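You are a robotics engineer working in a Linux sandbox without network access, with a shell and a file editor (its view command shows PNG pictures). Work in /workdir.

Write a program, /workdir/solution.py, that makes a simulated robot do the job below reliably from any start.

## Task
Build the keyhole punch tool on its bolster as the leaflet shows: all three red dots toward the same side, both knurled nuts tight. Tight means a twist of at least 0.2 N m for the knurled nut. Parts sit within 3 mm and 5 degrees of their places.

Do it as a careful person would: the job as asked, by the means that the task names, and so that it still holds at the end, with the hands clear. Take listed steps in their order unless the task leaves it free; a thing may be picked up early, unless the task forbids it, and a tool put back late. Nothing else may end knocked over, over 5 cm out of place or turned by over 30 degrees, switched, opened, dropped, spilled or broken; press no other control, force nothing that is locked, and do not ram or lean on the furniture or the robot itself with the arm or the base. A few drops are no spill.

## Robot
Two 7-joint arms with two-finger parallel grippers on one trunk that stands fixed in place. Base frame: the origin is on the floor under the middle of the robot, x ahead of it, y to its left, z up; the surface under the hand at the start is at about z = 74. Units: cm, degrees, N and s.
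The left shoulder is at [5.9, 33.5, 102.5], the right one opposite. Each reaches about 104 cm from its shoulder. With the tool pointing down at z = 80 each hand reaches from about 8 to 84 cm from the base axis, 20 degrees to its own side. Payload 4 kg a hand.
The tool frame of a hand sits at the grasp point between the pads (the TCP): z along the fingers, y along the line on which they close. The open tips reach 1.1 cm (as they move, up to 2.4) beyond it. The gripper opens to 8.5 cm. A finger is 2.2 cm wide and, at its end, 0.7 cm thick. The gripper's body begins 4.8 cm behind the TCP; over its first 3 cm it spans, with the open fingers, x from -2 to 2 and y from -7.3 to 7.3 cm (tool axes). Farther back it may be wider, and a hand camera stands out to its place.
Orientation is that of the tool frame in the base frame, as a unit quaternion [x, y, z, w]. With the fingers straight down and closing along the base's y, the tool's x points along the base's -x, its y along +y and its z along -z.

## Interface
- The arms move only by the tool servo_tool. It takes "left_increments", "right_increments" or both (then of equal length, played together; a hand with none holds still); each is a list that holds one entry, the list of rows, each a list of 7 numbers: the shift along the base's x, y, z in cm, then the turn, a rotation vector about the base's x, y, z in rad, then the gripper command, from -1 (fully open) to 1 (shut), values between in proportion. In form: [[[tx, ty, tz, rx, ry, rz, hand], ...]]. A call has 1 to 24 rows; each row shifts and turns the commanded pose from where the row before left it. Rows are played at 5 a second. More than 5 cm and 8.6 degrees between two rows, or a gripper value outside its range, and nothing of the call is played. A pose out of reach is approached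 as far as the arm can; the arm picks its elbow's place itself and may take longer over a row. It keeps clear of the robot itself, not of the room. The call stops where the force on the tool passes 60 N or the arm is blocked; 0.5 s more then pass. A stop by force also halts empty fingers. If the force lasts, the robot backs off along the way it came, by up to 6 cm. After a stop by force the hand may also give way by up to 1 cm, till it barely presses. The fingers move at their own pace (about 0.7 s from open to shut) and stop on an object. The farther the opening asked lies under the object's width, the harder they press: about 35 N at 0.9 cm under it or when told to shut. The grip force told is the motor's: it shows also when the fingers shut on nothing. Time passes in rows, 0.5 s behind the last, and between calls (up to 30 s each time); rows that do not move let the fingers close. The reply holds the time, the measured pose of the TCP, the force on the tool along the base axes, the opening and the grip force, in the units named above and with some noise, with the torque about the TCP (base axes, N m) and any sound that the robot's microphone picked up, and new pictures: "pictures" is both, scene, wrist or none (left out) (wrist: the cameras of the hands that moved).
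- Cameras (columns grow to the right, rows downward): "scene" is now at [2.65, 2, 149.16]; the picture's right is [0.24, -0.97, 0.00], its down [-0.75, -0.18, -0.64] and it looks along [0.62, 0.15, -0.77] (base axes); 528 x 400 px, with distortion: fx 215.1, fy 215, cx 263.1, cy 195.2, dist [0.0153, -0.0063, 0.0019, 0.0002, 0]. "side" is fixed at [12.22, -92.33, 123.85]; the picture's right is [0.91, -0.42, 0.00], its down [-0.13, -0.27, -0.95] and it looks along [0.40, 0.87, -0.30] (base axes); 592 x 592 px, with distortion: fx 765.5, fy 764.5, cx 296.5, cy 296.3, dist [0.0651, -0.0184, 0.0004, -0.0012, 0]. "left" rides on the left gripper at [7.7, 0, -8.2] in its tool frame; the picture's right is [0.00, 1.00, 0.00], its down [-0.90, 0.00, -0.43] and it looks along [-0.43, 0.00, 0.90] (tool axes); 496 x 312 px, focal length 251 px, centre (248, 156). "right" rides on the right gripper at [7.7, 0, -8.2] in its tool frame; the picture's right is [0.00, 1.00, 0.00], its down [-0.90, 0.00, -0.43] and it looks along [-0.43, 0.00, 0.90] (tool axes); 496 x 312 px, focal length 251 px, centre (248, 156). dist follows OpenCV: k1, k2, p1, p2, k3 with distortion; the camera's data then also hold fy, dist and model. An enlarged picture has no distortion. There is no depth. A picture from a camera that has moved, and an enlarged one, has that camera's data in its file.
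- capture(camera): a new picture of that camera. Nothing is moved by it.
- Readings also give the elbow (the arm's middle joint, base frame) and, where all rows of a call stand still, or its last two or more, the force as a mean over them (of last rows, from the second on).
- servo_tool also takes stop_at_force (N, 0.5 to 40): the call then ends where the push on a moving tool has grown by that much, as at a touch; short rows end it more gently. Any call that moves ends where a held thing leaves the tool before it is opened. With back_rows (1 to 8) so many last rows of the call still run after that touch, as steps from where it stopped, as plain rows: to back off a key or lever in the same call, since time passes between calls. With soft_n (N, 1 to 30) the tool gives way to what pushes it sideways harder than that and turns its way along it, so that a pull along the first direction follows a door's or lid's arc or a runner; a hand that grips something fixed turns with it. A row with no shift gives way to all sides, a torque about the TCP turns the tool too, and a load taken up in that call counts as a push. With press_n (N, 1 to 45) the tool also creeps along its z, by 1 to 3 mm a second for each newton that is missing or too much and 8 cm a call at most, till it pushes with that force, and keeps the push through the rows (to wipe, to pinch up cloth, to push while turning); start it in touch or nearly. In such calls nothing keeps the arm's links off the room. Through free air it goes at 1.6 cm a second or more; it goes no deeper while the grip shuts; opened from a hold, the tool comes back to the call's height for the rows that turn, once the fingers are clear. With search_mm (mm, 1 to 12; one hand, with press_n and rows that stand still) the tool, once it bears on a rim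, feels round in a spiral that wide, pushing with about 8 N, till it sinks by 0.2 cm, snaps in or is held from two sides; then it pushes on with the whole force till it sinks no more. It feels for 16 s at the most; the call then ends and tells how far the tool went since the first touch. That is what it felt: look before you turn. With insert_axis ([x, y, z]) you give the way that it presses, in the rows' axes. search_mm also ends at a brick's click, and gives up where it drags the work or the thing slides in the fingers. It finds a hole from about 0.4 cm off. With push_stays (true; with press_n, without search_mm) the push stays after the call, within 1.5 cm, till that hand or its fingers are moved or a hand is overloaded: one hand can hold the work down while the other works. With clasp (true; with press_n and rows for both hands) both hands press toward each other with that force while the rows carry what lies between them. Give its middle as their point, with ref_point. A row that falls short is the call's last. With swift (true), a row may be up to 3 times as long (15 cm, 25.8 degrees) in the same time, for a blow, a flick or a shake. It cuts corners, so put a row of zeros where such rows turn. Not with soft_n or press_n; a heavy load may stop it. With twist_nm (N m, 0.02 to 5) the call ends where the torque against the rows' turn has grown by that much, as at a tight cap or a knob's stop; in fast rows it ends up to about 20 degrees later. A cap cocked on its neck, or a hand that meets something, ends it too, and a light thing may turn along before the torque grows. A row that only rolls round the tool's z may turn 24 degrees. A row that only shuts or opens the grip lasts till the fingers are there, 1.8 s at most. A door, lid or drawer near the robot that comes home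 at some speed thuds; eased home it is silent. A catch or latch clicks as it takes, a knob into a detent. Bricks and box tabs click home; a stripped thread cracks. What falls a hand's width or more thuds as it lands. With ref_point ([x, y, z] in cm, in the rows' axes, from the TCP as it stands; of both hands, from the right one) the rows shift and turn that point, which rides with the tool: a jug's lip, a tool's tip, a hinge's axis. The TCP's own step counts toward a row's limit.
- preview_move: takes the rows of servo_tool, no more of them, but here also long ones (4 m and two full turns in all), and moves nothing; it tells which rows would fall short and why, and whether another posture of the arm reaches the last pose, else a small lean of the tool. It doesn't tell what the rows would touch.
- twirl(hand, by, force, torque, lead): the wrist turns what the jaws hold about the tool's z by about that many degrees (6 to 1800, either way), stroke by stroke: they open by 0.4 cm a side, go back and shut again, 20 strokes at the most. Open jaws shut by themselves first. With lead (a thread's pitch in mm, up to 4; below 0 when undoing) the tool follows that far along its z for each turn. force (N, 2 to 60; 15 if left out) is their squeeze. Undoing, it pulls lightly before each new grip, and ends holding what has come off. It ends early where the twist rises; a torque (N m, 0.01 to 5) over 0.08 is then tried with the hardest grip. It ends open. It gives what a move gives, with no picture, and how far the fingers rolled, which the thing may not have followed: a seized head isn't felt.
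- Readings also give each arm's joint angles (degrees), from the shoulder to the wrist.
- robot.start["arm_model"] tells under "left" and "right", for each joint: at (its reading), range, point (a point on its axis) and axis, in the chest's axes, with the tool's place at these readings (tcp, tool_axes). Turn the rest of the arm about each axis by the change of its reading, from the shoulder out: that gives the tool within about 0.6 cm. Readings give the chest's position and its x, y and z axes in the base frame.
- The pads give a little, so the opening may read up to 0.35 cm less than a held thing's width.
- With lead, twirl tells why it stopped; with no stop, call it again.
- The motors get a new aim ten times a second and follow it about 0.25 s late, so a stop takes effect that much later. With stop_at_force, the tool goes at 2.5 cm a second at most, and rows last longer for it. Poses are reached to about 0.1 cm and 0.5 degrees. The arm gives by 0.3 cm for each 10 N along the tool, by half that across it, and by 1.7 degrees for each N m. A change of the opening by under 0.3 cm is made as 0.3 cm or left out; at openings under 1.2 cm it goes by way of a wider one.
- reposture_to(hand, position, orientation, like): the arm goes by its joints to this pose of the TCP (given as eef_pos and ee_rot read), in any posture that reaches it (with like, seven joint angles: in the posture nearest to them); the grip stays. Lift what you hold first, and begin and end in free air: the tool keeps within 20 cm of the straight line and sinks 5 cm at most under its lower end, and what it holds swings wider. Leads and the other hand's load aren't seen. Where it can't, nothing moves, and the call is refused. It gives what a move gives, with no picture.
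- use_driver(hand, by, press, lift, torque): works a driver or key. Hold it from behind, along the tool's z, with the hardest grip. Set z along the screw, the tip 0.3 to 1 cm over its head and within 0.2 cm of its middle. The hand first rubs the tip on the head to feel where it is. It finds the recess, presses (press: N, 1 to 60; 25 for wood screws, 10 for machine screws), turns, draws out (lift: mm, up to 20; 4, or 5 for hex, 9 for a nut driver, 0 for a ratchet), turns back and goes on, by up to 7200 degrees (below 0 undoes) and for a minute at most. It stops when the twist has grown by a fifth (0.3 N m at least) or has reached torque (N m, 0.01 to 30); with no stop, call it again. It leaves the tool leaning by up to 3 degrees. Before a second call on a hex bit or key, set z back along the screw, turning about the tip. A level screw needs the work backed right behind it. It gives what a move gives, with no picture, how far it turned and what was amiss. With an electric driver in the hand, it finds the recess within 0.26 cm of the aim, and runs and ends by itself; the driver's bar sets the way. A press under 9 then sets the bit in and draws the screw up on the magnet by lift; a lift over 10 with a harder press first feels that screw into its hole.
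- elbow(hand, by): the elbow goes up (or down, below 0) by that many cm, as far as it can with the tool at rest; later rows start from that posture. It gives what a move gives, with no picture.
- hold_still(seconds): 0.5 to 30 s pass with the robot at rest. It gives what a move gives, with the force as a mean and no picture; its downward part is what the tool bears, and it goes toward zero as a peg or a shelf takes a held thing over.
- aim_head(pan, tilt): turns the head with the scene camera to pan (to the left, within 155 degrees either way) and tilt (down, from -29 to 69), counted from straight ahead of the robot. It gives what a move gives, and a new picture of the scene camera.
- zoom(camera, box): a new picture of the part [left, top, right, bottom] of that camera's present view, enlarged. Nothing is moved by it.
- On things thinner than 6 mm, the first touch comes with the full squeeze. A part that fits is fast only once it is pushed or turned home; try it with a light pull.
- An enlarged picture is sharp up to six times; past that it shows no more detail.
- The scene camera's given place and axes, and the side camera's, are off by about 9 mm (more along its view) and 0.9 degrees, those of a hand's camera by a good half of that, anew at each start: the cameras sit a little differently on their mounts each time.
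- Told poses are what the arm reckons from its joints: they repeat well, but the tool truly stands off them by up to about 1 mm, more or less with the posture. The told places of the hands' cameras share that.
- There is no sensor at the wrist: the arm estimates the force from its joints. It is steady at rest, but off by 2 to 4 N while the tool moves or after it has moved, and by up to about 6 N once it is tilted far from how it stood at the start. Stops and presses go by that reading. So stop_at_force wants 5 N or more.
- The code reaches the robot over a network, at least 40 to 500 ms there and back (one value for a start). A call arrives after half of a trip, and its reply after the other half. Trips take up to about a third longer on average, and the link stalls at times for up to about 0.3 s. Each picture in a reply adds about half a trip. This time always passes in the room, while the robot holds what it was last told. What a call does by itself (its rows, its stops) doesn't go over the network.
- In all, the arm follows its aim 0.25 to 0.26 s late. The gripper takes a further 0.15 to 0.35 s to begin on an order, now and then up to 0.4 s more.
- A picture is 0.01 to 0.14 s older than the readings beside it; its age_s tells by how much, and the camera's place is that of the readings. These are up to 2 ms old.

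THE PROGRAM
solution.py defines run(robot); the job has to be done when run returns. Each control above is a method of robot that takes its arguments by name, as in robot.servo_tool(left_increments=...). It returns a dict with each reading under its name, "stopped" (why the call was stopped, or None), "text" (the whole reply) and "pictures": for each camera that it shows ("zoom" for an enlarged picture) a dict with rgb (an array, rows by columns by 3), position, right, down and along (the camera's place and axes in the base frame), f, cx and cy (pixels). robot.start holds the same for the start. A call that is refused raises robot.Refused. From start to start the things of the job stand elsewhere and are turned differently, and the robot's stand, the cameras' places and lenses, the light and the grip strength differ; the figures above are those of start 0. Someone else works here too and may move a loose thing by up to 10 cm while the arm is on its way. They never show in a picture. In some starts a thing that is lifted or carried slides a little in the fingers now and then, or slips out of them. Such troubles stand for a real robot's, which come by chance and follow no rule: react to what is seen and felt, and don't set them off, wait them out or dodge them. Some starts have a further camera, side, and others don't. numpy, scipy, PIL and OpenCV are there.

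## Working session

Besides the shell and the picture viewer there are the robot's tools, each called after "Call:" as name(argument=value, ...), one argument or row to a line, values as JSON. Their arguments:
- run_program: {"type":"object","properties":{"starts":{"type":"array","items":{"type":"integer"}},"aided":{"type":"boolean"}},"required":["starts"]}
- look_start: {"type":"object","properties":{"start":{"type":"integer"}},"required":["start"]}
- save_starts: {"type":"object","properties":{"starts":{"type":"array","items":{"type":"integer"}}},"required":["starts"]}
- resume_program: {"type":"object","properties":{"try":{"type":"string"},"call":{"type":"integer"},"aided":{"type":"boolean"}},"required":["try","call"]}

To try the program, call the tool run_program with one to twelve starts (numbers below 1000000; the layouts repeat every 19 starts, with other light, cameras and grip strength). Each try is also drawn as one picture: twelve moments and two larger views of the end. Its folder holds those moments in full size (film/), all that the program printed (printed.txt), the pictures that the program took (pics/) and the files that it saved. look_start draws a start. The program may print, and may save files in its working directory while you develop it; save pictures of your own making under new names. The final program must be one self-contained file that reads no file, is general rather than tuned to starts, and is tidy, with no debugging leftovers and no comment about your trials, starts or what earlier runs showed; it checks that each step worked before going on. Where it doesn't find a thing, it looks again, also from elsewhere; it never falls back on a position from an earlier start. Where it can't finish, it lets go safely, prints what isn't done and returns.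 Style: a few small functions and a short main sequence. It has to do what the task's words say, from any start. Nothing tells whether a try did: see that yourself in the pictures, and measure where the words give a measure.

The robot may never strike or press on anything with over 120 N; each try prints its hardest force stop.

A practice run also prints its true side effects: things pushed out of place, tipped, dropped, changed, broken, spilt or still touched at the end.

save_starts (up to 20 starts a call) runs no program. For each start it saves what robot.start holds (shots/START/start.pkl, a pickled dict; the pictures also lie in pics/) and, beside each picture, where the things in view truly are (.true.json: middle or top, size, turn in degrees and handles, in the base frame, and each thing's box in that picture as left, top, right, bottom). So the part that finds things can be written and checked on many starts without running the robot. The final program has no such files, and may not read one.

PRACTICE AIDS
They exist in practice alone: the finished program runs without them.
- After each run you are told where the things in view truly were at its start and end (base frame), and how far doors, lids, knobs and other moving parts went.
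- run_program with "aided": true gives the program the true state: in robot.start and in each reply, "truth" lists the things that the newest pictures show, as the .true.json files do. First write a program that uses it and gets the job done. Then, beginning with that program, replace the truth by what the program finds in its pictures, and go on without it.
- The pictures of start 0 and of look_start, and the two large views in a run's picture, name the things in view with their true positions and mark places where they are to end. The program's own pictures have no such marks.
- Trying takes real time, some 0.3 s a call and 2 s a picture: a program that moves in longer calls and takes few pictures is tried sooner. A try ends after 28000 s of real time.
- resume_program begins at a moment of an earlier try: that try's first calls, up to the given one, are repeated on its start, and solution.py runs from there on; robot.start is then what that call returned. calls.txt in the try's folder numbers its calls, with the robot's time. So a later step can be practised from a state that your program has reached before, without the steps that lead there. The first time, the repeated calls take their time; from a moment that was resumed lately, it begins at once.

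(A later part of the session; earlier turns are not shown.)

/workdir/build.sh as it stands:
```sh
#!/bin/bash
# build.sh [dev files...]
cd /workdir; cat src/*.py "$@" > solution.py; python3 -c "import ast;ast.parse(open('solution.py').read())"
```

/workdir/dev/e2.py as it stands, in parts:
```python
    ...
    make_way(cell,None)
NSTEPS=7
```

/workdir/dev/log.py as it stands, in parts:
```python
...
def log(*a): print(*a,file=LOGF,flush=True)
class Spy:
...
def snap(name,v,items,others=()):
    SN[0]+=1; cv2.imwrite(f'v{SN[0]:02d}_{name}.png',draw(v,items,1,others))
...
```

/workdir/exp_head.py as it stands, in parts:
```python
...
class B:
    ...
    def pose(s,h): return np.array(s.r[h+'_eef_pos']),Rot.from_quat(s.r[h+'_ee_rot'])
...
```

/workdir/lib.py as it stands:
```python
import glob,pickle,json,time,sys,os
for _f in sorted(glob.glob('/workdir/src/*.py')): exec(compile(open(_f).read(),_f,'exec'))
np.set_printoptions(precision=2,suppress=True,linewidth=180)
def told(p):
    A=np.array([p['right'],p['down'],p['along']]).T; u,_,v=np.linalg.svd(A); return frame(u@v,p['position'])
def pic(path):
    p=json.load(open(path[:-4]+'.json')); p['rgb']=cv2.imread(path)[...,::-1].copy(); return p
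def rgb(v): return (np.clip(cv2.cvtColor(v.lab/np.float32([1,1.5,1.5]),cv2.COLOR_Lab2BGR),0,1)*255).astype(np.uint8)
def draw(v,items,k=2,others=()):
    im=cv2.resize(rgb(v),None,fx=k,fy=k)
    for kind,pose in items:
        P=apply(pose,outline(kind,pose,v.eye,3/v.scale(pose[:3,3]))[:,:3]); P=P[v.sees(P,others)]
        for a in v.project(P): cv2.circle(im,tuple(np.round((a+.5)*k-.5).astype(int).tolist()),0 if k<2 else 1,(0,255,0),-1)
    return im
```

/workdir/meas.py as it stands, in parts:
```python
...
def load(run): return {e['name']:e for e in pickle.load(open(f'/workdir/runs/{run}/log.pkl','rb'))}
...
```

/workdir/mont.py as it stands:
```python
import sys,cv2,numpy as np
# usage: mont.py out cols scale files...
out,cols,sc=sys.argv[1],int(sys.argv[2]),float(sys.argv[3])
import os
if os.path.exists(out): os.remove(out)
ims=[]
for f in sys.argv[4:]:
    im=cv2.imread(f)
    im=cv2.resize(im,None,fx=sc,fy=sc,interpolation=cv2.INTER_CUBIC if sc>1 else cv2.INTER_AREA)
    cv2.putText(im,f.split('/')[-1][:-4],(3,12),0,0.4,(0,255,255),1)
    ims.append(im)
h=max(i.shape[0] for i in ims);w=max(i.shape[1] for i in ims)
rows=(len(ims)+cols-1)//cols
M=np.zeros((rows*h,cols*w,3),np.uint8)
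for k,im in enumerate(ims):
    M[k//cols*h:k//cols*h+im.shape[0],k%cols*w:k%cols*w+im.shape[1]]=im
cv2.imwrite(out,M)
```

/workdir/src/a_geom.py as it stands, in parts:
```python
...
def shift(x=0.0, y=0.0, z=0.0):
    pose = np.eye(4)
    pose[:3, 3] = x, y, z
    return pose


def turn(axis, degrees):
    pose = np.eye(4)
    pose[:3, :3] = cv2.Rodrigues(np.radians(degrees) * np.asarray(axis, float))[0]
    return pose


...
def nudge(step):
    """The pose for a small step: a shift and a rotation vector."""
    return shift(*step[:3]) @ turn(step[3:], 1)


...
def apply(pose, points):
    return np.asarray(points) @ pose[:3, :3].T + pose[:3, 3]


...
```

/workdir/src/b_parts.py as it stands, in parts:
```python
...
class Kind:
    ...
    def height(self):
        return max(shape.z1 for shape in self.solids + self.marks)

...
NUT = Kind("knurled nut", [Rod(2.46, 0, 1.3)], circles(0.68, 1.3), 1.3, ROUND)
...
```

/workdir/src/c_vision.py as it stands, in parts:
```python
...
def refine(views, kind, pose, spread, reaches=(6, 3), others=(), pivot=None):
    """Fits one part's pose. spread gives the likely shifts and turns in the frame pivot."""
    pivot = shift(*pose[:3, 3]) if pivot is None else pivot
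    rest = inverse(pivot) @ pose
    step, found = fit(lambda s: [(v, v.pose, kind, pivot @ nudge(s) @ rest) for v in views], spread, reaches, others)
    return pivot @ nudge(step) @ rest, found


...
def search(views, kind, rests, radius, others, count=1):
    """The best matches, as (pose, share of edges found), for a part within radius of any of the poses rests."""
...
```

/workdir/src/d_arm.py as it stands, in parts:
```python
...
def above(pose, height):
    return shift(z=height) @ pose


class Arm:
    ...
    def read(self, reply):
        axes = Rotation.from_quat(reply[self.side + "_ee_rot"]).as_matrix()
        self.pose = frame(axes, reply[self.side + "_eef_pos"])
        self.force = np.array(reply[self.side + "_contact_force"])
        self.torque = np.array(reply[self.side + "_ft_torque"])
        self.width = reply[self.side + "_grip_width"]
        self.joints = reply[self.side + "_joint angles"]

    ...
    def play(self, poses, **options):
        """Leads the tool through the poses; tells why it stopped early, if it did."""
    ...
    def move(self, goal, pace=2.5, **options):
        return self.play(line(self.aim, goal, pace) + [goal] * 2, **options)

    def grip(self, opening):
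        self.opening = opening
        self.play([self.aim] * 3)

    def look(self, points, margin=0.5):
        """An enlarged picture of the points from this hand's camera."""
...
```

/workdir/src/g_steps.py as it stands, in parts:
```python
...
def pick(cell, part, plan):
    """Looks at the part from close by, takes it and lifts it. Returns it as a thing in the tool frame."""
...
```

```bash
cd /workdir; cat > showlog.sh <<'E'
#!/bin/bash
# showlog.sh dir : non-call lines + calls with stops / special text
sed -E "s/ ?\|? ?(left|right) joints allow a turn about the tool's z of: \[[^]]*\]//" $1/log.txt | grep -E "^[^ ]|w[0-9.]+ +[^ ]|REFUSED" | cut -c1-${2:-330}
E
chmod +x showlog.sh; ./showlog.sh runs/009_start16
```

```text
  #8 t30 elbow l0 {'by': 20} p[58.85, 9.82, 90.03] F[1.4, 0.2, -0.3] T[0.06, 0.21, 0.11] w8.53 left hand out of reach, approached as far as the arm can: row 1
  #13 t43 elbow l0 {'by': 20} p[58.81, 9.83, 89.96] F[0.7, 0.2, -0.9] T[-0.02, 0.14, 0.12] w8.53 left hand out of reach, approached as far as the arm can: row 1
calib left 5 [ 0.02 -0.24 -0.17 -0.01 -0.16  0.2   0.19 -0.78 -0.    0.01 -0.01 -0.5 ] [58.07  9.61 74.  ] -89.95543649207788
calib right 5 [ 0.13  0.53  1.    0.35  0.08 -0.41  0.08 -0.08  0.   -0.   -0.01  0.08] [58.    9.52 74.  ] -89.87354750573331
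===== keyhole die 0 right 0.3 2.6 (array([ 0.,  0., -0.]), np.float64(176.99999999999997)) (array([-0.01, -0.01,  0.  ]), np.float64(-179.87354695757605)) 0.0
look1 [ 0.07 -0.02  0.03] [0.   0.   0.25] 0.79
look2 [-0.02  0.03 -0.04] [-0.   -0.04  0.01] 0.83 [ 50.75 -18.99  76.8 ]
held [-0.07  0.    0.03] [ 0.06 -0.04 -0.05] 0.6
seat [-0.03 -0.01 -0.04  0.    0.01 -0.04] 0.67
goal [58.09  9.52 79.09] mouth 80.49
left 0.1
done [0.03 0.01 0.  ] 0.85 [([58.0, 9.5, 76.5], [75.4, 77.6])]
===== round die -3.2 left 0.2 2.2 (array([ 0.,  0., -0.]), np.float64(131.99999999999997)) (array([-0.01, -0.01,  0.  ]), np.float64(90.12645304242396)) 0.1
look1 [ 0.06  0.08 -0.08] [-0.05  0.02 -0.  ] 0.8
look2 [-0.01  0.05 -0.02] [-0.13 -0.02  0.02] 0.82 [51.36 -7.28 76.7 ]
held [-0.   -0.04 -0.01] [ 0.05  0.42 -0.  ] 0.74
seat [ 0.05  0.14 -0.03 -0.01  0.   -0.08] 0.96
goal [58.01 12.89 79.11] mouth 80.51
  #55 t144 servo l11 {'stop_at_force': 8} p[58.01, 12.92, 79.16] F[0.0, 0.2, 1.0] T[-0.09, 0.03, 0.32] w2.12 | stopped in row 11 (left hand): the force on the tool changed by as much as was asked; the commanded pose now lies on the row's line, as far along as the tool got
left 0.05
done [0.06 0.03 0.01] 0.82 [([58.0, 12.7, 76.5], [75.4, 77.6]), ([51.0, -13.2, 77.9], [76.8, 79.0])]
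===== round die 3.2 right 0.1 2.2 (array([-0.,  0.,  0.]), np.float64(-153.0)) (array([-0.01, -0.01,  0.  ]), np.float64(-89.87354695757604)) 0.1
look1 [ 0.01  0.   -0.07] [-0.02 -0.01 -0.  ] 0.79
look2 [-0.   -0.01 -0.04] [ 0.02 -0.03  0.01] 0.79 [ 51.01 -13.21  76.69]
held [ 0.03  0.   -0.03] [ 0.14  0.01 -0.  ] 0.56
seat [-0.01 -0.01 -0.07  0.    0.   -0.02] 0.87
goal [57.99  6.35 79.05] mouth 80.45
  #71 t178 servo r11 {'stop_at_force': 8} p[58.02, 6.4, 80.27] F[0.2, 1.2, -0.3] T[-0.31, 0.08, 0.13] w2.2 | stopped in row 6 (right hand): the force on the tool changed by as much as was asked; the commanded pose now lies on the row's line, as far along as the tool got
left 1.22
  #72 t186 servo r3 {'press_n': 15, 'search_mm': 3} p[57.94, 6.33, 79.21] F[-0.4, 1.1, -0.1] T[-0.21, -0.08, 0.13] w2.2 | the right tool went since the first touch: [-0.07, -0.06, 0.02] | stopped in row 3 (right hand): it sank and bears again, or is held from two sides; the commanded pose is now the measured one
left [-0.05 -0.02  0.16]
done [-0.01 -0.02 -0.13] 0.76 [([58.0, 12.7, 76.5], [75.4, 77.6]), ([58.0, 6.3, 76.5], [75.4, 77.6])]
===== stock guide -5.2 left 4.0 1.2 (array([ 0.,  0., -0.]), np.float64(167.0)) (array([-0.01, -0.01,  0.  ]), np.float64(-179.87354695757605)) 0.0
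look1 [ 0.03  0.12 -0.04] [-0.01 -0.03  0.23] 0.91
look2 [-0.04  0.01 -0.06] [-0.01 -0.04 -0.03] 0.91 [43.78 19.24 73.9 ]
held [-0.05 -0.06 -0.02] [-0.12 -0.1   0.21] 0.78
seat [-0.    0.15 -0.03 -0.   -0.02  0.02] 0.83
goal [60.43 14.82 79.39] mouth 80.31
left -0.04
done [ 0.03  0.14 -0.04] 0.9 [([58.0, 14.8, 77.3], [76.8, 77.9]), ([46.6, 10.5, 74.5], [74.0, 75.1])]
===== stock guide 5.2 right 4.0 1.2 (array([-0.,  0.,  0.]), np.float64(-123.00000000000001)) (array([-0.01, -0.01,  0.  ]), np.float64(-179.87354695757605)) 0.1
look1 [-0.04  0.05 -0.  ] [ 0.01 -0.   -0.09] 0.86
look2 [ 0.02  0.   -0.03] [ 0.04 -0.02 -0.07] 0.89 [46.57 10.55 73.97]
held [-0.06  0.    0.04] [-0.05  0.52 -0.07] 0.67
seat [ 0.01  0.03  0.06 -0.    0.   -0.05] 0.7
goal [60.45  4.35 79.48] mouth 80.4
  #104 t256 servo r10 {'stop_at_force': 8} p[60.42, 4.37, 80.06] F[-0.1, 1.5, -0.5] T[-0.36, 0.06, 0.11] w1.19 | stopped in row 7 (right hand): the force on the tool changed by as much as was asked; the commanded pose now lies on the row's line, as far along as the tool got
left 0.58
  #105 t264 servo r3 {'press_n': 15, 'search_mm': 3} p[60.34, 4.31, 79.35] F[1.0, 0.3, -0.1] T[-0.2, 0.12, 0.07] w1.19 | the right tool went since the first touch: [-0.09, -0.07, -0.04] | stopped in row 3 (right hand): it sank and bears again, or is held from two sides; the commanded pose is now the measured one
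left [-0.11 -0.04 -0.13]
done [0.01 0.   0.05] 0.81 [([58.0, 14.8, 77.3], [76.8, 77.9]), ([58.0, 4.3, 77.3], [76.8, 77.9])]
===== guide pillar -8.2 left 2.2 1.6 (array([-4.08, -6.29,  0.  ]), np.float64(146.99999999999997)) (array([-1.94, -7.25,  0.  ]), np.float64(165.12710364665233)) 0.2
look1 [ 0.02  0.08 -0.02] [ 0.06 -0.01 -0.  ] 0.77
look2 [-0.03  0.02  0.03] [0.01 0.01 0.01] 0.76 [65.69 -8.01 74.31]
held [ 0.06 -0.01  0.05] [-0.32  0.93 -0.04] 0.81
seat [-0.01  0.16 -0.02 -0.   -0.   -0.01] 0.89
goal [57.83 17.86 83.57] mouth 85.97
left -0.04
done [ 0.03  0.14 -0.05] 0.83 [([58.0, 17.7, 79.1], [74.4, 83.8]), ([65.4, -13.9, 79.0], [74.3, 83.7])]
===== guide pillar 8.2 right 0.0 1.6 (array([-0.,  0.,  0.]), np.float64(-168.00000000000003)) (array([-0.01, -0.01,  0.  ]), np.float64(-149.87354695757602)) 0.1
look1 [-0.02  0.   -0.02] [ 0.08  0.02 -0.  ] 0.68
look2 [-0.02 -0.02 -0.01] [0.01 0.03 0.01] 0.71 [ 65.35 -13.92  74.28]
held [0.04 0.01 0.02] [-0.05  0.11  0.  ] 0.63
seat [-0.03 -0.01 -0.02  0.    0.   -0.1 ] 0.88
goal [57.98  1.31 83.6 ] mouth 86.0
left -0.04
done [-0.04  0.02 -0.03] 0.71 [([58.0, 17.7, 79.1], [74.4, 83.8]), ([58.0, 1.3, 79.1], [74.4, 83.8])]
```

```bash
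cd /workdir
sed -i 's/NSTEPS=7/NSTEPS=17/' dev/e2.py; ./build.sh dev/log.py dev/e2.py
```

```text
(no output)
```

Call:
run_program(
  starts=[16],
  aided=true,
)

```text
start 16: the program ran to its end; ended at 966 s after 308 calls; force stops 0; side effects: none; picture: runs/010_start16/film.png
truly, at the start (base frame, cm): keyhole die middle [50.7, -19.0, 77.9], turned -93.0 degrees; keyhole punch middle [73.6, -19.6, 76.5], turned -123.0 degrees; stripper plate middle [49.2, 37.4, 74.4], turned -106.0 degrees; punch plate middle [72.1, 42.5, 75.9], turned -20.0 degrees; shank plate middle [70.7, 21.1, 75.9], turned 80.0 degrees; guide pillar middle [65.7, -8.1, 79.0], turned -93.0 degrees; round die middle [51.3, -7.4, 77.9], turned -93.0 degrees; stock guide middle [43.8, 19.1, 74.5], turned 77.0 degrees; die spring middle [58.5, -7.8, 78.3], turned -93.0 degrees; round punch middle [43.4, -3.4, 76.5], turned 59.0 degrees; guide pillar middle [65.4, -13.9, 79.0], turned -93.0 degrees; round die middle [51.0, -13.2, 77.9], turned -93.0 degrees; stock guide middle [46.6, 10.5, 74.5], turned -33.0 degrees; die spring middle [58.2, -13.6, 78.3], turned -93.0 degrees; round punch middle [48.6, -34.6, 76.5], turned 98.0 degrees; knurled nut middle [50.4, -24.8, 77.4], turned -93.0 degrees
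truly, at the end (base frame, cm): keyhole die middle [58.0, 9.5, 76.5], turned -90.0 degrees; keyhole punch middle [73.5, -19.5, 76.5], turned -123.0 degrees; stripper plate middle [58.0, 9.5, 78.3], turned 90.0 degrees; punch plate middle [58.0, 9.5, 83.6], turned -91.0 degrees; shank plate middle [57.9, 9.4, 85.5], turned 89.0 degrees; guide pillar middle [58.1, 17.7, 79.1], turned -78.0 degrees; round die middle [58.0, 12.7, 76.5], turned -135.0 degrees; stock guide middle [58.0, 14.7, 77.3], turned 90.0 degrees; die spring middle [58.0, 17.7, 80.2], turned -76.0 degrees; round punch middle [58.1, 12.7, 80.9], turned 31.0 degrees; guide pillar middle [57.9, 1.3, 79.1], turned -78.0 degrees; round die middle [58.0, 6.3, 76.5], turned -31.0 degrees; stock guide middle [58.0, 4.3, 77.3], turned -90.0 degrees; die spring middle [58.0, 1.3, 80.2], turned -90.0 degrees; round punch middle [58.0, 6.3, 80.9], turned -167.0 degrees; knurled nut middle [62.7, 25.1, 74.6], turned -96.0 degrees
```

```bash
cd /workdir; ./showlog.sh runs/010_start16 420 | sed -n '/stripper/,$p' | sed -E 's/; the commanded pose.*//; s/np.float64//g; s/array//g; s/the force on the tool changed by as much as was asked/FORCE/'
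```

```text
===== stripper plate 0 left 1.2 5.2 (([-0.,  0.,  0.]), (-106.0)) (([-0.01, -0.01,  0.  ]), (90.08912070843411)) 0.0
look1 [ 0.    0.08 -0.03] [ 0.03 -0.01  0.32] 0.97
look2 [-0.02  0.01  0.01] [ 0.04 -0.01  0.03] 0.97 [49.18 37.49 73.98]
held [ 0.05 -0.03 -0.05] [-0.03  0.3   0.08] 0.83
seat [ 0.03  0.   -0.02  0.   -0.   -0.05] 0.97
goal [58.    9.57 80.11] mouth 86.01
  #154 t374 servo l24 {'stop_at_force': 8} p[57.97, 9.64, 80.09] F[0.4, 0.9, -4.5] T[-0.17, 0.09, 0.18] w5.18 | stopped in row 24 (left hand): FORCE
left -0.02
done [ 0.04  0.03 -0.02] 0.85 [([58.0, 9.5, 78.3], [77.9, 78.7])]
===== die spring -8.2 left 0.2 2.8 (([ 0.,  0., -0.]), (146.99999999999997)) (([-0.01, -0.01,  0.  ]), (165.0891207084341)) 0.2
look1 [ 0.02  0.13 -0.14] [-0.02 -0.01  0.  ] 0.82
look2 [-0.    0.03  0.01] [-0.02  0.06 -0.01] 0.75 [58.52 -7.64 76.67]
held [-0.06 -0.03  0.04] [-0.44 -0.1   0.  ] 0.7
seat [ 0.    0.13 -0.03 -0.   -0.   -0.06] 0.96
goal [58.07 17.77 82.02] mouth 87.12
left -0.11
done [ 0.06  0.15 -0.11] 0.82 [([58.1, 17.7, 80.2], [78.7, 81.7]), ([58.2, -13.6, 78.3], [76.8, 79.8])]
===== die spring 8.2 right 0.0 2.8 (([-0.,  0.,  0.]), (-153.0)) (([-0.01, -0.01,  0.  ]), (-149.9108792915659)) 0.2
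look1 [-0.01  0.04 -0.08] [-0.01 -0.01 -0.  ] 0.81
look2 [-0.02  0.01 -0.04] [-0.02  0.   -0.  ] 0.77 [ 58.16 -13.56  76.68]
held [-0.08 -0.02  0.02] [ 0.1  -0.02 -0.  ] 0.58
seat [-0.02 -0.01 -0.06  0.    0.   -0.05] 0.88
goal [58.02  1.31 82.06] mouth 87.16
left -0.08
done [-0.01  0.02 -0.05] 0.81 [([58.1, 17.7, 80.2], [78.7, 81.7]), ([58.1, 1.3, 80.2], [78.7, 81.7])]
===== punch plate 0 left 1.2 4.4 (([ 0.,  0., -0.]), (160.0)) (([-0.01, -0.01,  0.  ]), (90.08912070843411)) 0.0
look1 [ 0.04  0.09 -0.01] [-0.02 -0.06  0.07] 0.85
look2 [-0.01  0.01  0.  ] [-0.   -0.04  0.  ] 0.87 [72.14 42.6  73.99]
held [-0.02 -0.03 -0.01] [0.07 0.14 0.15] 0.88
seat [ 0.05  0.02 -0.03  0.   -0.   -0.07] 0.97
goal [58.02  9.5  84.07] mouth 86.17
  #201 t480 servo l14 {'stop_at_force': 8} p[57.98, 9.51, 84.09] F[1.0, 1.0, -4.3] T[-0.14, 0.18, 0.25] w4.39 | stopped in row 14 (left hand): FORCE
left 0.02
done [0.03 0.   0.02] 0.87 [([58.0, 9.4, 83.6], [81.7, 85.6])]
===== keyhole punch 0 right 3.0 2.8 (([-0.,  0.,  0.]), (-123.00000000000001)) (([-0.01, -0.01,  0.  ]), (-89.91087929156589)) 0.0
look1 [-0.07 -0.05 -0.14] [ 0.06 -0.03 -0.02] 0.53
look2 [-0.06 -0.03 -0.11] [ 0.02  0.09 -0.05] 0.51 [ 73.46 -19.68  73.75]
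  #212 t504 servo r8  p[73.4, -19.65, 83.61] F[0.1, 1.2, -0.3] T[-0.24, 0.06, -0.13] w1.8 | stopped in row 5 (right hand): the held thing left the tool
held [ 0.01  0.01 -0.01] [-0.03  0.89 -0.03] 0.1
seat [ 0.    0.01 -0.05  0.   -0.   -0.03] 0.92
goal [58.    9.63 85.09] mouth 89.29
left -0.05
done [ 0.01 -0.   -0.02] 0.21 [([73.5, -19.5, 76.5], [74.0, 79.0])]
===== round punch -3.2 left 2.0 1.5 (([ 0.,  0., -0.]), (134.0)) (([-0.01, -0.01,  0.  ]), (105.08912070843411)) 0.1
look1 [ 0.03  0.09 -0.05] [ 0.04  0.01 -0.01] 0.62
look2 [-0.04  0.05 -0.15] [0.11 0.13 0.02] 0.65 [43.39 -3.26 73.8 ]
held [-0.11  0.01  0.04] [-0.33  0.07  0.  ] 0.59
seat [ 0.02  0.08 -0.07 -0.    0.   -0.12] 0.98
goal [58.03 12.64 85.17] mouth 89.37
  #233 t554 servo l20 {'stop_at_force': 8} p[58.08, 12.6, 87.35] F[0.4, 1.0, -0.1] T[-0.07, 0.29, 0.33] w1.48 | stopped in row 12 (left hand): FORCE
left 2.18
  #234 t557 servo l3 {'press_n': 15, 'search_mm': 3} p[58.02, 12.69, 84.98] F[0.4, 0.2, 0.3] T[-0.13, 0.21, 0.21] w1.48 | the left tool went since the first touch: [-0.03, 0.03, -2.2] | stopped in row 3 (left hand): it sank and bears again, or is held from two sides
left [-0.01  0.05 -0.19]
done [ 0.    0.05 -0.47] 0.71 [([58.1, 12.6, 80.9], [78.4, 83.4]), ([48.6, -34.6, 76.5], [74.0, 79.0])]
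===== round punch 3.2 right 2.2 1.5 (([ 0.,  0., -0.]), (173.0)) (([-0.01, -0.01,  0.  ]), (-89.91087929156589)) 0.2
look1 [-0.    0.05 -0.02] [ 0.05 -0.03 -0.01] 0.44
look2 [-0.07 -0.01 -0.14] [0.04 0.05 0.03] 0.46 [ 48.53 -34.56  73.84]
held [-0.13 -0.05  0.12] [ 0.54 -0.   -0.  ] 0.42
seat [-0.02 -0.01 -0.01  0.   -0.   -0.06] 0.92
goal [57.98  6.45 85.29] mouth 89.49
  #251 t595 servo r20 {'stop_at_force': 8} p[57.99, 6.47, 87.42] F[-1.7, -0.2, -0.4] T[-0.07, -0.19, 0.2] w1.48 | stopped in row 12 (right hand): FORCE
left 2.13
  #252 t602 servo r3 {'press_n': 15, 'search_mm': 3} p[57.9, 6.16, 85.03] F[0.6, 0.8, 0.7] T[-0.16, 0.14, 0.06] w1.48 | the right tool went since the first touch: [-0.07, -0.28, -2.38] | stopped in row 3 (right hand): it sank and bears again, or is held from two sides
left [-0.08 -0.29 -0.26]
done [-0.04 -0.03 -0.02] 0.44 [([57.9, 12.6, 80.9], [78.4, 83.4]), ([57.9, 6.2, 80.9], [78.4, 83.4])]
===== shank plate 0 left 1.5 4.4 (([ 0., -0.,  0.]), (80.0)) (([-0.01, -0.01,  0.  ]), (90.08912070843411)) 0.0
look1 [ 0.05  0.09 -0.06] [0.02 0.   0.04] 0.84
look2 [ 0.03  0.03 -0.01] [-0.01  0.02  0.03] 0.83 [70.78 21.21 73.93]
held [ 0.   -0.03 -0.01] [0.24 0.25 0.19] 0.78
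seat [ 0.02 -0.   -0.03  0.   -0.   -0.11] 0.97
goal [58.    9.49 85.61] mouth 87.81
  #268 t640 servo l14 {'stop_at_force': 8} p[58.03, 9.58, 85.88] F[-0.2, 0.0, -2.1] T[0.02, 0.12, 0.25] w4.39 | stopped in row 13 (left hand): FORCE
left 0.27
  #269 t657 servo l3 {'press_n': 15, 'search_mm': 3} p[57.89, 9.52, 85.53] F[3.0, -0.2, 1.3] T[0.11, -0.05, 0.24] w4.39 | the left tool went since the first touch: [-0.13, -0.07, -0.33]
left [-0.11  0.03 -0.08]
done [-0.11  0.   -0.1 ] 0.71 [([57.9, 9.4, 85.3], [83.4, 87.2])]
===== knurled nut -5.2 right 4.4 2.46 (([ 1.56, -7.34,  0.  ]), (-168.00000000000003)) (([ 5.3, -5.3,  0. ]), (-134.91016551871067)) 0.4
look1 [ 0.03  0.02 -0.05] [-0.   -0.01  0.  ] 0.82
look2 [-0.01 -0.01 -0.03] [-0.02 -0.01 -0.  ] 0.65 [ 50.43 -24.79  76.72]
held [-0.03 -0.01  0.02] [-0.22 -0.52 -0.03] 0.39
seat [ 0.01 -0.    0.02 -0.    0.   -0.09] 0.88
goal [57.87 14.57 86.83] mouth 88.23
  #285 t693 servo r11 {'stop_at_force': 8} p[57.92, 14.58, 88.13] F[1.1, 0.7, 0.4] T[-0.25, 0.24, 0.14] w2.41 | stopped in row 6 (right hand): FORCE
left 1.3
  #286 t716 twirl r0 {'by': 1800, 'lead': 1, 'torque': 0.3, 'force': 20} p[57.82, 14.59, 88.01] F[0.0, 1.4, -0.9] T[-0.25, -0.02, 0.0] w0.0 fingers rolled: 170.0 | strokes: 2 | stopped: the grip shut on nothing
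done [-0.02  0.01 -0.1 ] 0.08 [([62.7, 25.1, 74.6], [74.0, 75.3])]
===== knurled nut 5.2 right 1.4 2.46 (([-0.,  0.,  0.]), (-168.00000000000003)) (([-0.01, -0.01,  0.  ]), (-149.9108792915659)) 0.2
look1 [ 0.02  0.01 -0.03] [-0.   -0.01  0.  ] 0.79
look2 [-0.    0.03 -0.03] [-0.02 -0.02 -0.  ] 0.64 [ 57.91 -19.34  76.73]
held [-0.04 -0.02  0.01] [-0.09 -0.13  0.  ] 0.41
seat [-0.03  0.01 -0.    0.    0.01 -0.15] 0.83
goal [58.01  4.34 86.81] mouth 88.21
  #301 t745 servo r11 {'stop_at_force': 8} p[57.98, 4.36, 88.06] F[0.1, -0.3, 0.5] T[-0.16, 0.09, 0.1] w2.41 | stopped in row 5 (right hand): FORCE
left 1.25
  #302 t808 twirl r0 {'by': 1800, 'lead': 1, 'torque': 0.3, 'force': 20} p[57.87, 4.33, 87.91] F[0.4, 2.6, -1.6] T[-0.5, -0.03, 0.01] w3.71 fingers rolled: 890.0 | strokes: 6
  #303 t880 twirl r0 {'by': 1800, 'lead': 1, 'torque': 0.3, 'force': 20} p[57.98, 4.32, 87.61] F[0.0, 2.4, 0.9] T[-0.33, -0.03, -0.02] w3.71 fingers rolled: 900.0 | strokes: 6
  #304 t957 twirl r0 {'by': 1800, 'lead': 1, 'torque': 0.3, 'force': 20} p[57.88, 4.29, 87.39] F[-0.9, 0.6, -0.1] T[-0.22, -0.15, -0.06] w3.71 fingers rolled: 629.0 | strokes: 7 | stopped: the twist at the wrist rose to the torque asked for
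done [-0.07  0.01  0.02] 0.52 [([62.7, 25.1, 74.6], [74.0, 75.3])]
```

```bash
cd /workdir; sed -E "s/ ?\|? ?(left|right) joints allow a turn about the tool's z of: \[[^]]*\]//" runs/010_start16/log.txt | grep -E '#(209|210|211|212|230|232|284|285|287|300|305) ' | cut -c1-200; cd runs/010_start16; ls v*png | sed -n '45,68p' | tr '\n' ' '; python3 ../../mont.py ../../pics/m.png 4 0.75 v45* v49* v50* v52* v53* v54* v56* v60* v62* v63* v66* v68*
```

```text
  #210 t501 servo r13 {'stop_at_force': 10} p[73.36, -19.66, 80.45] F[1.3, 1.6, -0.3] T[-0.26, 0.13, 0.12] w3.82
  #211 t502 servo r3  p[73.38, -19.66, 80.49] F[1.6, 2.0, -0.3] T[-0.34, 0.13, 0.08] w2.81
  #212 t504 servo r8  p[73.4, -19.65, 83.61] F[0.1, 1.2, -0.3] T[-0.24, 0.06, -0.13] w1.8 | stopped in row 5 (right hand): the held thing left the tool; the commanded pose is now the measured one
  #232 t550 servo l6  p[58.11, 12.59, 89.75] F[0.7, 0.0, 0.2] T[-0.06, 0.21, 0.3] w1.48
  #284 t691 servo r6  p[57.93, 14.54, 88.51] F[1.0, 1.3, -0.7] T[-0.3, 0.21, 0.11] w2.41
  #285 t693 servo r11 {'stop_at_force': 8} p[57.92, 14.58, 88.13] F[1.1, 0.7, 0.4] T[-0.25, 0.24, 0.14] w2.41 | stopped in row 6 (right hand): the force on the tool changed by as much as was asked; th
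  #287 t718 servo r3  p[57.82, 14.59, 88.01] F[0.1, 1.4, -1.3] T[-0.21, -0.05, 0.01] w3.28
  #300 t743 servo r6  p[58.01, 4.39, 88.47] F[0.3, 2.0, -1.9] T[-0.44, 0.01, 0.04] w2.41
  #305 t958 servo r3  p[57.88, 4.29, 87.39] F[-0.7, 0.5, 0.0] T[-0.2, -0.12, -0.07] w3.24
v45_pick.png v46_held.png v47_seat.png v48_done.png v49_pick.png v50_held.png v51_seat.png v52_done.png v53_pick.png v54_held.png v55_seat.png v56_done.png v57_pick.png v58_held.png v59_seat.png v60_done.png v61_pick.png v62_held.png v63_seat.png v64_done.png v65_pick.png v66_held.png v67_seat.png v68_done.png 
```

View /workdir/pics/m.png

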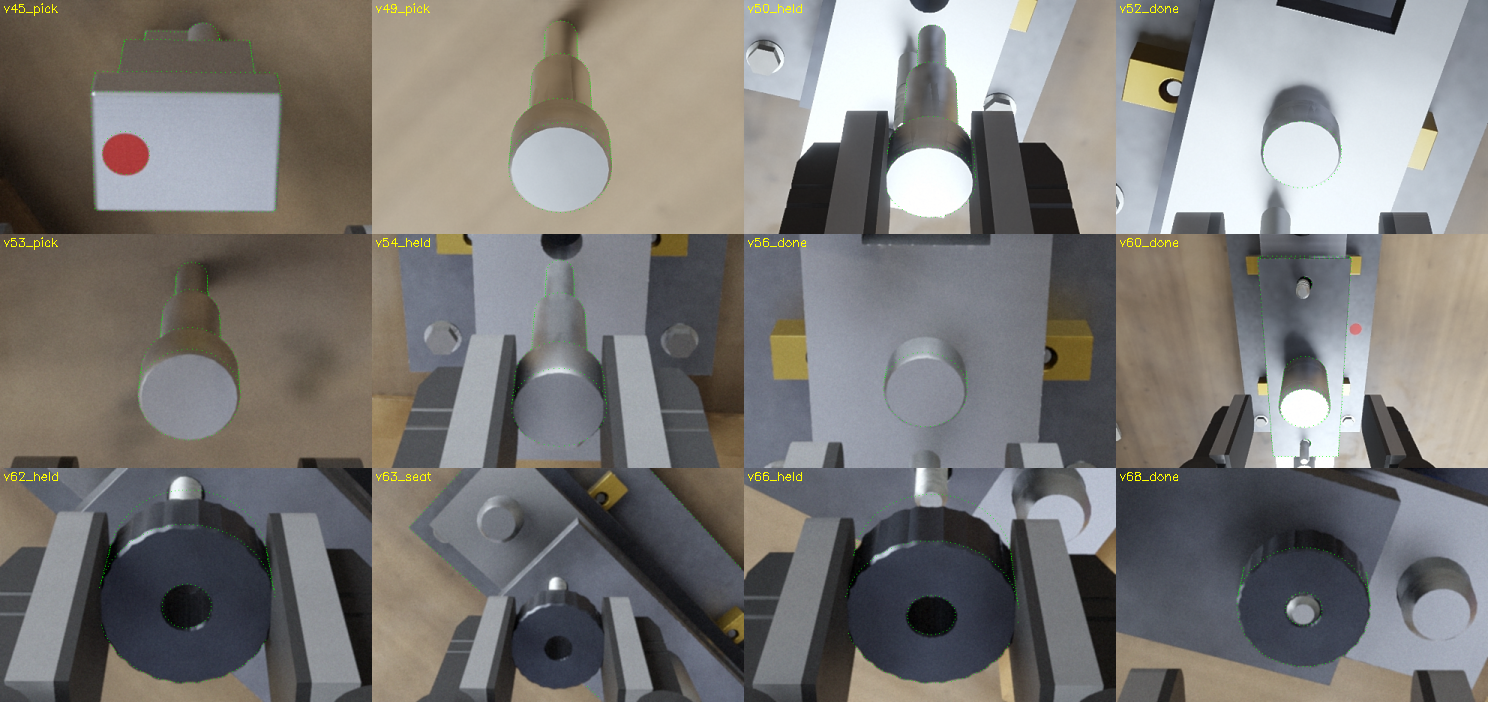

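```bash
cd /workdir; for d in runs/007_*; do stat -c '%y' $d/survey.pkl $d/film.png | cut -c12-19 | tr '\n' ' '; done; echo; tail -3 runs/010_start16/calls.txt | cut -c1-150
cat >> dev/log.py <<'E'
def resumed(robot,s):
    st=pickle.load(open(f'/workdir/shots/{s}/start.pkl','rb')); r=Spy(robot); r.start={**st,**{k:v for k,v in robot.start.items() if k not in('pictures','arm_model')}}; return r
E
cat > dev/e3.py <<'E'
def run(robot):
    robot=resumed(robot,16); a=Arm(robot,'right'); a.opening=1.46
    a.camera_error=nudge(np.array([0.13,0.53,1.,0.35,0.08,-0.41]))
    seat=shift(58.0,4.32,84.2)
    def see():
        v=a.look(apply(above(seat,.6),NUT.hull),.6)
        z,sc=max(((p[2,3]-84.2,sc) for p,sc in(refine([v],NUT,above(seat,h),[.004,.004,.5,.01,.01,.01],(8,4)) for h in(0,.3,.6,.9,1.2))),key=lambda t:t[1])
        log('nut z',round(z,2),round(sc,2),'tool',round(a.pose[2,3]-86.81,2)); snap('n',v,[(NUT,above(seat,z))])
    see()
    a.move(above(a.aim,-1),.2,stop_at_force=6); see()
    a.play([a.aim]*3,press_n=8,search_mm=2); a.aim=a.pose; see()
    a.play([a.aim@turn(Z,15*i) for i in range(1,11)]+[a.aim@turn(Z,150)]*2,press_n=6); a.aim=a.pose; see()
    z=a.aim; a.move(above(a.aim,.5),.1,stop_at_force=6); see(); a.move(z)
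    for i in range(8):
        r=robot.twirl(hand='right',by=450,lead=1.5,torque=.35,force=15); a.read(r); see()
        if i==0: log(list(r.keys()),r['stopped'])
        if 'stopped' in r['text']: log(r['stopped']); break
    r=robot.twirl(hand='right',by=90,lead=1,torque=.35,force=15); a.read(r); see()
    a.aim=a.pose; a.grip(0)
    for i in range(6): a.play([a.aim@turn(Z,1.5)]*3)
E
./build.sh dev/log.py dev/e3.py
```

```text
08:33:46 00:00:00 08:33:58 00:00:00 08:33:34 00:00:00 08:33:46 00:00:00 08:33:36 00:00:00 08:33:55 00:00:00 08:33:58 00:00:00 08:33:56 00:00:00 08:33:35 00:00:00 08:33:47 00:00:00 08:33:35 00:00:00 08:33:46 00:00:00 
306 960.8 s servo_tool
307 961.0 s zoom
308 966.0 s servo_tool
```

Call:
resume_program(
  try="010_start16",
  call=300,
  aided=true,
)

```text
start 16: the program ran to its end; ended at 1044 s after 31 calls; force stops 0; side effects: press clamp is still touched; press nut1 is still touched; picture: runs/011_start16/film.png
truly, at the start (base frame, cm): keyhole die middle [50.7, -19.0, 77.9], turned -93.0 degrees; keyhole punch middle [73.6, -19.6, 76.5], turned -123.0 degrees; stripper plate middle [49.2, 37.4, 74.4], turned -106.0 degrees; punch plate middle [72.1, 42.5, 75.9], turned -20.0 degrees; shank plate middle [70.7, 21.1, 75.9], turned 80.0 degrees; guide pillar middle [65.7, -8.1, 79.0], turned -93.0 degrees; round die middle [51.3, -7.4, 77.9], turned -93.0 degrees; stock guide middle [43.8, 19.1, 74.5], turned 77.0 degrees; die spring middle [58.5, -7.8, 78.3], turned -93.0 degrees; round punch middle [43.4, -3.4, 76.5], turned 59.0 degrees; guide pillar middle [65.4, -13.9, 79.0], turned -93.0 degrees; round die middle [51.0, -13.2, 77.9], turned -93.0 degrees; stock guide middle [46.6, 10.5, 74.5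], turned -33.0 degrees; die spring middle [58.2, -13.6, 78.3], turned -93.0 degrees; round punch middle [48.6, -34.6, 76.5], turned 98.0 degrees; knurled nut middle [50.4, -24.8, 77.4], turned -93.0 degrees
truly, at the end (base frame, cm): keyhole die middle [58.0, 9.5, 76.5], turned -90.0 degrees; keyhole punch middle [73.5, -19.5, 76.5], turned -123.0 degrees; stripper plate middle [58.0, 9.6, 78.3], turned 90.0 degrees; punch plate middle [58.0, 9.6, 83.7], turned -92.0 degrees; shank plate middle [58.0, 9.4, 85.7], turned 89.0 degrees; guide pillar middle [58.1, 17.8, 79.1], turned -79.0 degrees; round die middle [58.0, 12.7, 76.5], turned -135.0 degrees; stock guide middle [58.0, 14.7, 77.3], turned 90.0 degrees; die spring middle [58.1, 17.8, 80.2], turned -76.0 degrees; round punch middle [58.1, 12.8, 80.9], turned 31.0 degrees; guide pillar middle [57.9, 1.3, 79.1], turned -79.0 degrees; round die middle [58.0, 6.3, 76.5], turned -31.0 degrees; stock guide middle [58.0, 4.3, 77.3], turned -90.0 degrees; die spring middle [57.9, 1.4, 80.2], turned -91.0 degrees; round punch middle [57.9, 6.4, 80.9], turned -169.0 degrees; knurled nut middle [62.7, 25.1, 74.6], turned -96.0 degrees
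```

```bash
cd /workdir; d=$(ls -d runs/011*); sed -E "s/ ?\|? ?(left|right) joints allow a turn about the tool's z of: \[[^]]*\]//; s/; the commanded pose.*//; s/the force on the tool changed by as much as was asked/FORCE/" $d/log.txt | cut -c1-420
```

```text
nut z 0.67 0.15 tool 1.65
  #2 t746 servo r9 {'stop_at_force': 6} p[57.97, 4.35, 88.01] F[0.1, 1.6, -1.3] T[-0.38, -0.05, 0.13] w2.41 | stopped in row 6 (right hand): FORCE
nut z 1.23 0.3 tool 1.2
  #4 t764 servo r3 {'press_n': 8, 'search_mm': 2} p[58.09, 4.23, 87.24] F[-1.4, 0.3, 6.8] T[-0.31, 0.24, -0.05] w2.41 | the right tool went since the first touch: [0.08, -0.1, -0.07]
nut z 0.52 0.13 tool 0.43
  #6 t770 servo r12 {'press_n': 6} p[58.05, 4.19, 87.12] F[-2.9, 1.1, 5.6] T[-0.49, -0.07, 0.08] w2.41
nut z 0.41 0.15 tool 0.31
  #8 t773 servo r9 {'stop_at_force': 6} p[58.03, 4.19, 87.12] F[-0.3, 4.4, -0.9] T[-0.41, -0.13, 0.07] w2.41
nut z 0.42 0.19 tool 0.31
  #10 t775 servo r5  p[58.03, 4.18, 87.12] F[-1.9, 3.3, 4.8] T[-0.42, -0.06, 0.07] w2.41
  #11 t818 twirl r0 {'by': 450, 'lead': 1.5, 'torque': 0.35, 'force': 15} p[58.05, 4.21, 87.01] F[-0.2, 1.0, 0.3] T[-0.27, 0.0, 0.0] w3.71 fingers rolled: 450.0 | strokes: 4
nut z 0.3 0.42 tool 0.2
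['stopped', 'text', 'time', 'left_eef_pos', 'left_ee_rot', 'left_contact_force', 'left_mean force', 'left_ft_torque', 'left_grip_width', 'left_gripper_force', 'left_joint angles', 'left_elbow', 'right_eef_pos', 'right_ee_rot', 'right_contact_force', 'right_mean force', 'right_ft_torque', 'right_grip_width', 'right_gripper_force', 'right_joint angles', 'right_elbow', 'chest position', 'chest axes', 'head pan, tilt', '
  #13 t853 twirl r0 {'by': 450, 'lead': 1.5, 'torque': 0.35, 'force': 15} p[58.1, 4.22, 86.84] F[0.5, 2.2, -1.0] T[-0.39, -0.03, -0.07] w3.6 fingers rolled: 450.0 | strokes: 4
nut z 0.23 0.14 tool 0.03
  #15 t898 twirl r0 {'by': 450, 'lead': 1.5, 'torque': 0.35, 'force': 15} p[58.08, 4.19, 86.78] F[1.3, 1.2, -0.8] T[-0.29, 0.08, 0.05] w3.6 fingers rolled: 450.0 | strokes: 4
nut z -0.01 0.43 tool -0.03
  #17 t933 twirl r0 {'by': 450, 'lead': 1.5, 'torque': 0.35, 'force': 15} p[58.05, 4.2, 86.6] F[0.2, 0.9, -0.7] T[-0.28, -0.04, -0.04] w3.71 fingers rolled: 450.0 | strokes: 4
nut z -0.06 0.16 tool -0.21
  #19 t1007 twirl r0 {'by': 450, 'lead': 1.5, 'torque': 0.35, 'force': 15} p[57.92, 4.35, 86.61] F[0.6, 1.6, 0.3] T[-0.26, 0.07, -0.06] w3.67 fingers rolled: 450.0 | strokes: 9
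nut z 0.22 0.12 tool -0.2
  #21 t1023 twirl r0 {'by': 450, 'lead': 1.5, 'torque': 0.35, 'force': 15} p[57.87, 4.33, 86.65] F[1.8, 0.5, -0.5] T[-0.11, 0.27, -0.05] w3.74 fingers rolled: 49.0 | strokes: 2 | stopped: the twist at the wrist rose to the torque asked for
nut z 0.13 0.29 tool -0.16
the twist at the wrist rose to the torque asked for
  #23 t1033 twirl r0 {'by': 90, 'lead': 1, 'torque': 0.35, 'force': 15} p[57.75, 4.28, 86.66] F[1.0, 0.1, -0.6] T[-0.06, 0.11, -0.07] w3.74 fingers rolled: 90.0 | strokes: 2
nut z -0.02 0.1 tool -0.15
  #25 t1036 servo r3  p[57.75, 4.28, 86.67] F[1.1, 0.1, -0.4] T[-0.1, 0.11, -0.04] w2.45
  #26 t1037 servo r3  p[57.74, 4.28, 86.67] F[0.8, 0.4, 0.2] T[-0.13, 0.08, 0.26] w2.45
  #27 t1038 servo r3  p[57.75, 4.29, 86.67] F[-0.2, 1.3, 1.4] T[-0.15, -0.07, 0.21] w2.48
  #28 t1040 servo r3  p[57.74, 4.3, 86.66] F[0.1, 0.9, 0.1] T[-0.19, -0.02, 0.15] w2.48
  #29 t1041 servo r3  p[57.75, 4.3, 86.66] F[1.0, 0.4, -0.3] T[-0.16, 0.1, 0.18] w2.48
  #30 t1042 servo r3  p[57.75, 4.31, 86.66] F[1.3, 1.8, 0.5] T[-0.4, 0.04, 0.25] w2.48
  #31 t1044 servo r3  p[57.74, 4.3, 86.67] F[-0.9, 1.0, 2.2] T[-0.38, 0.15, 0.24] w2.48
```

```bash
cd /workdir
cat > t5.py <<'E'
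from lib import *
ims=[]
for d in ['006_start0','007_start1','007_start4','007_start9','007_start11','007_start12']:
    S=pickle.load(open('runs/'+d+'/survey.pkl','rb')); p=S['pics']
    ims.append(np.hstack([cv2.resize(q['rgb'][...,::-1],None,fx=.6,fy=.6,interpolation=cv2.INTER_AREA) for q in(p[0],p[6],p[5],p[4])]))
cv2.imwrite('pics/m.png',np.vstack(ims[:5]))
E
python3 t5.py
```

```text
Traceback (most recent call last):
  File "/workdir/t5.py", line 5, in <module>
    ims.append(np.hstack([cv2.resize(q['rgb'][...,::-1],None,fx=.6,fy=.6,interpolation=cv2.INTER_AREA) for q in(p[0],p[6],p[5],p[4])]))
               ~~~~~~~~~^^^^^^^^^^^^^^^^^^^^^^^^^^^^^^^^^^^^^^^^^^^^^^^^^^^^^^^^^^^^^^^^^^^^^^^^^^^^^^^^^^^^^^^^^^^^^^^^^^^^^^^^^^^^^^
ValueError: all the input array dimensions except for the concatenation axis must match exactly, but along dimension 0, the array at index 0 has size 240 and the array at index 1 has size 239
```

View /workdir/pics/m.png

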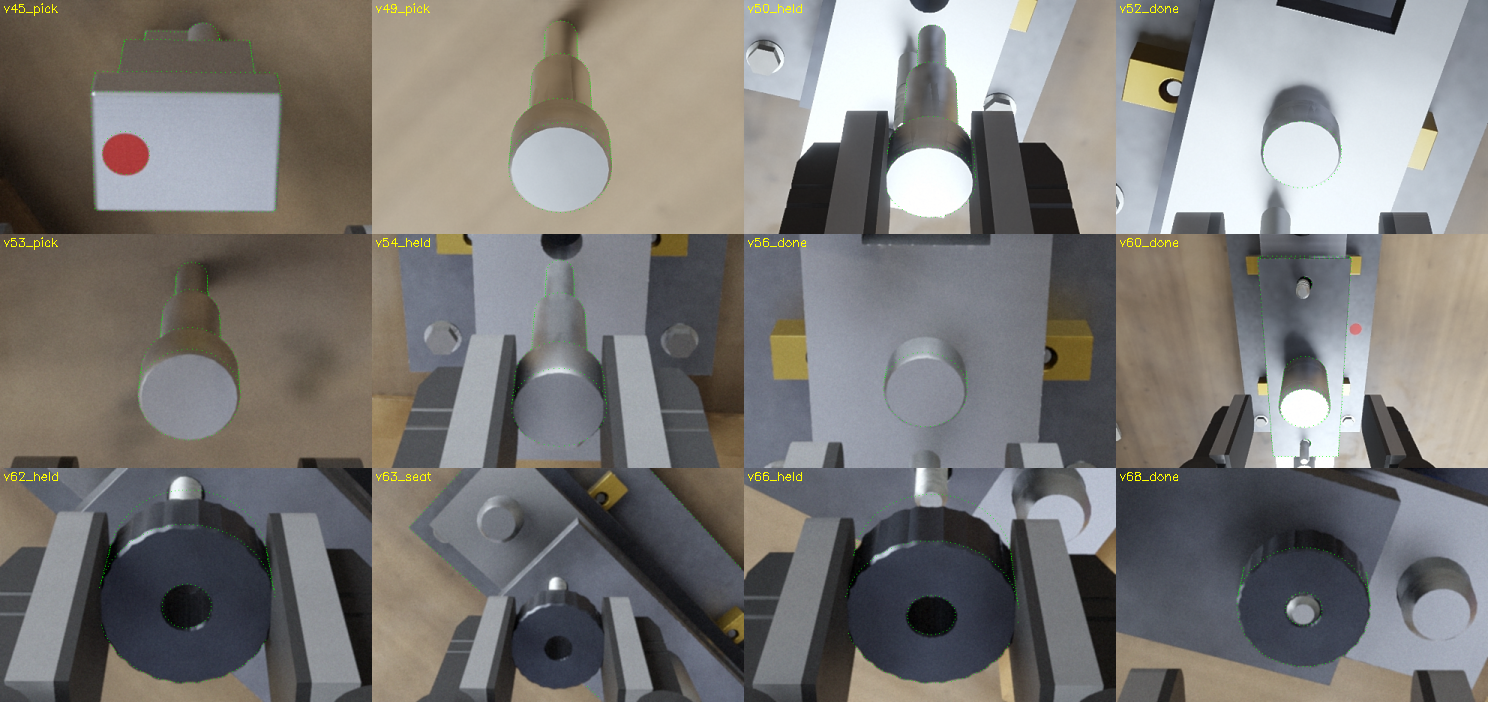

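```bash
cd /workdir; sed -i 's/None,fx=.6,fy=.6/(300,227)/; s/ims\[:5\]/ims[:4]/' t5.py; python3 t5.py && echo ok
```

```text
ok
```

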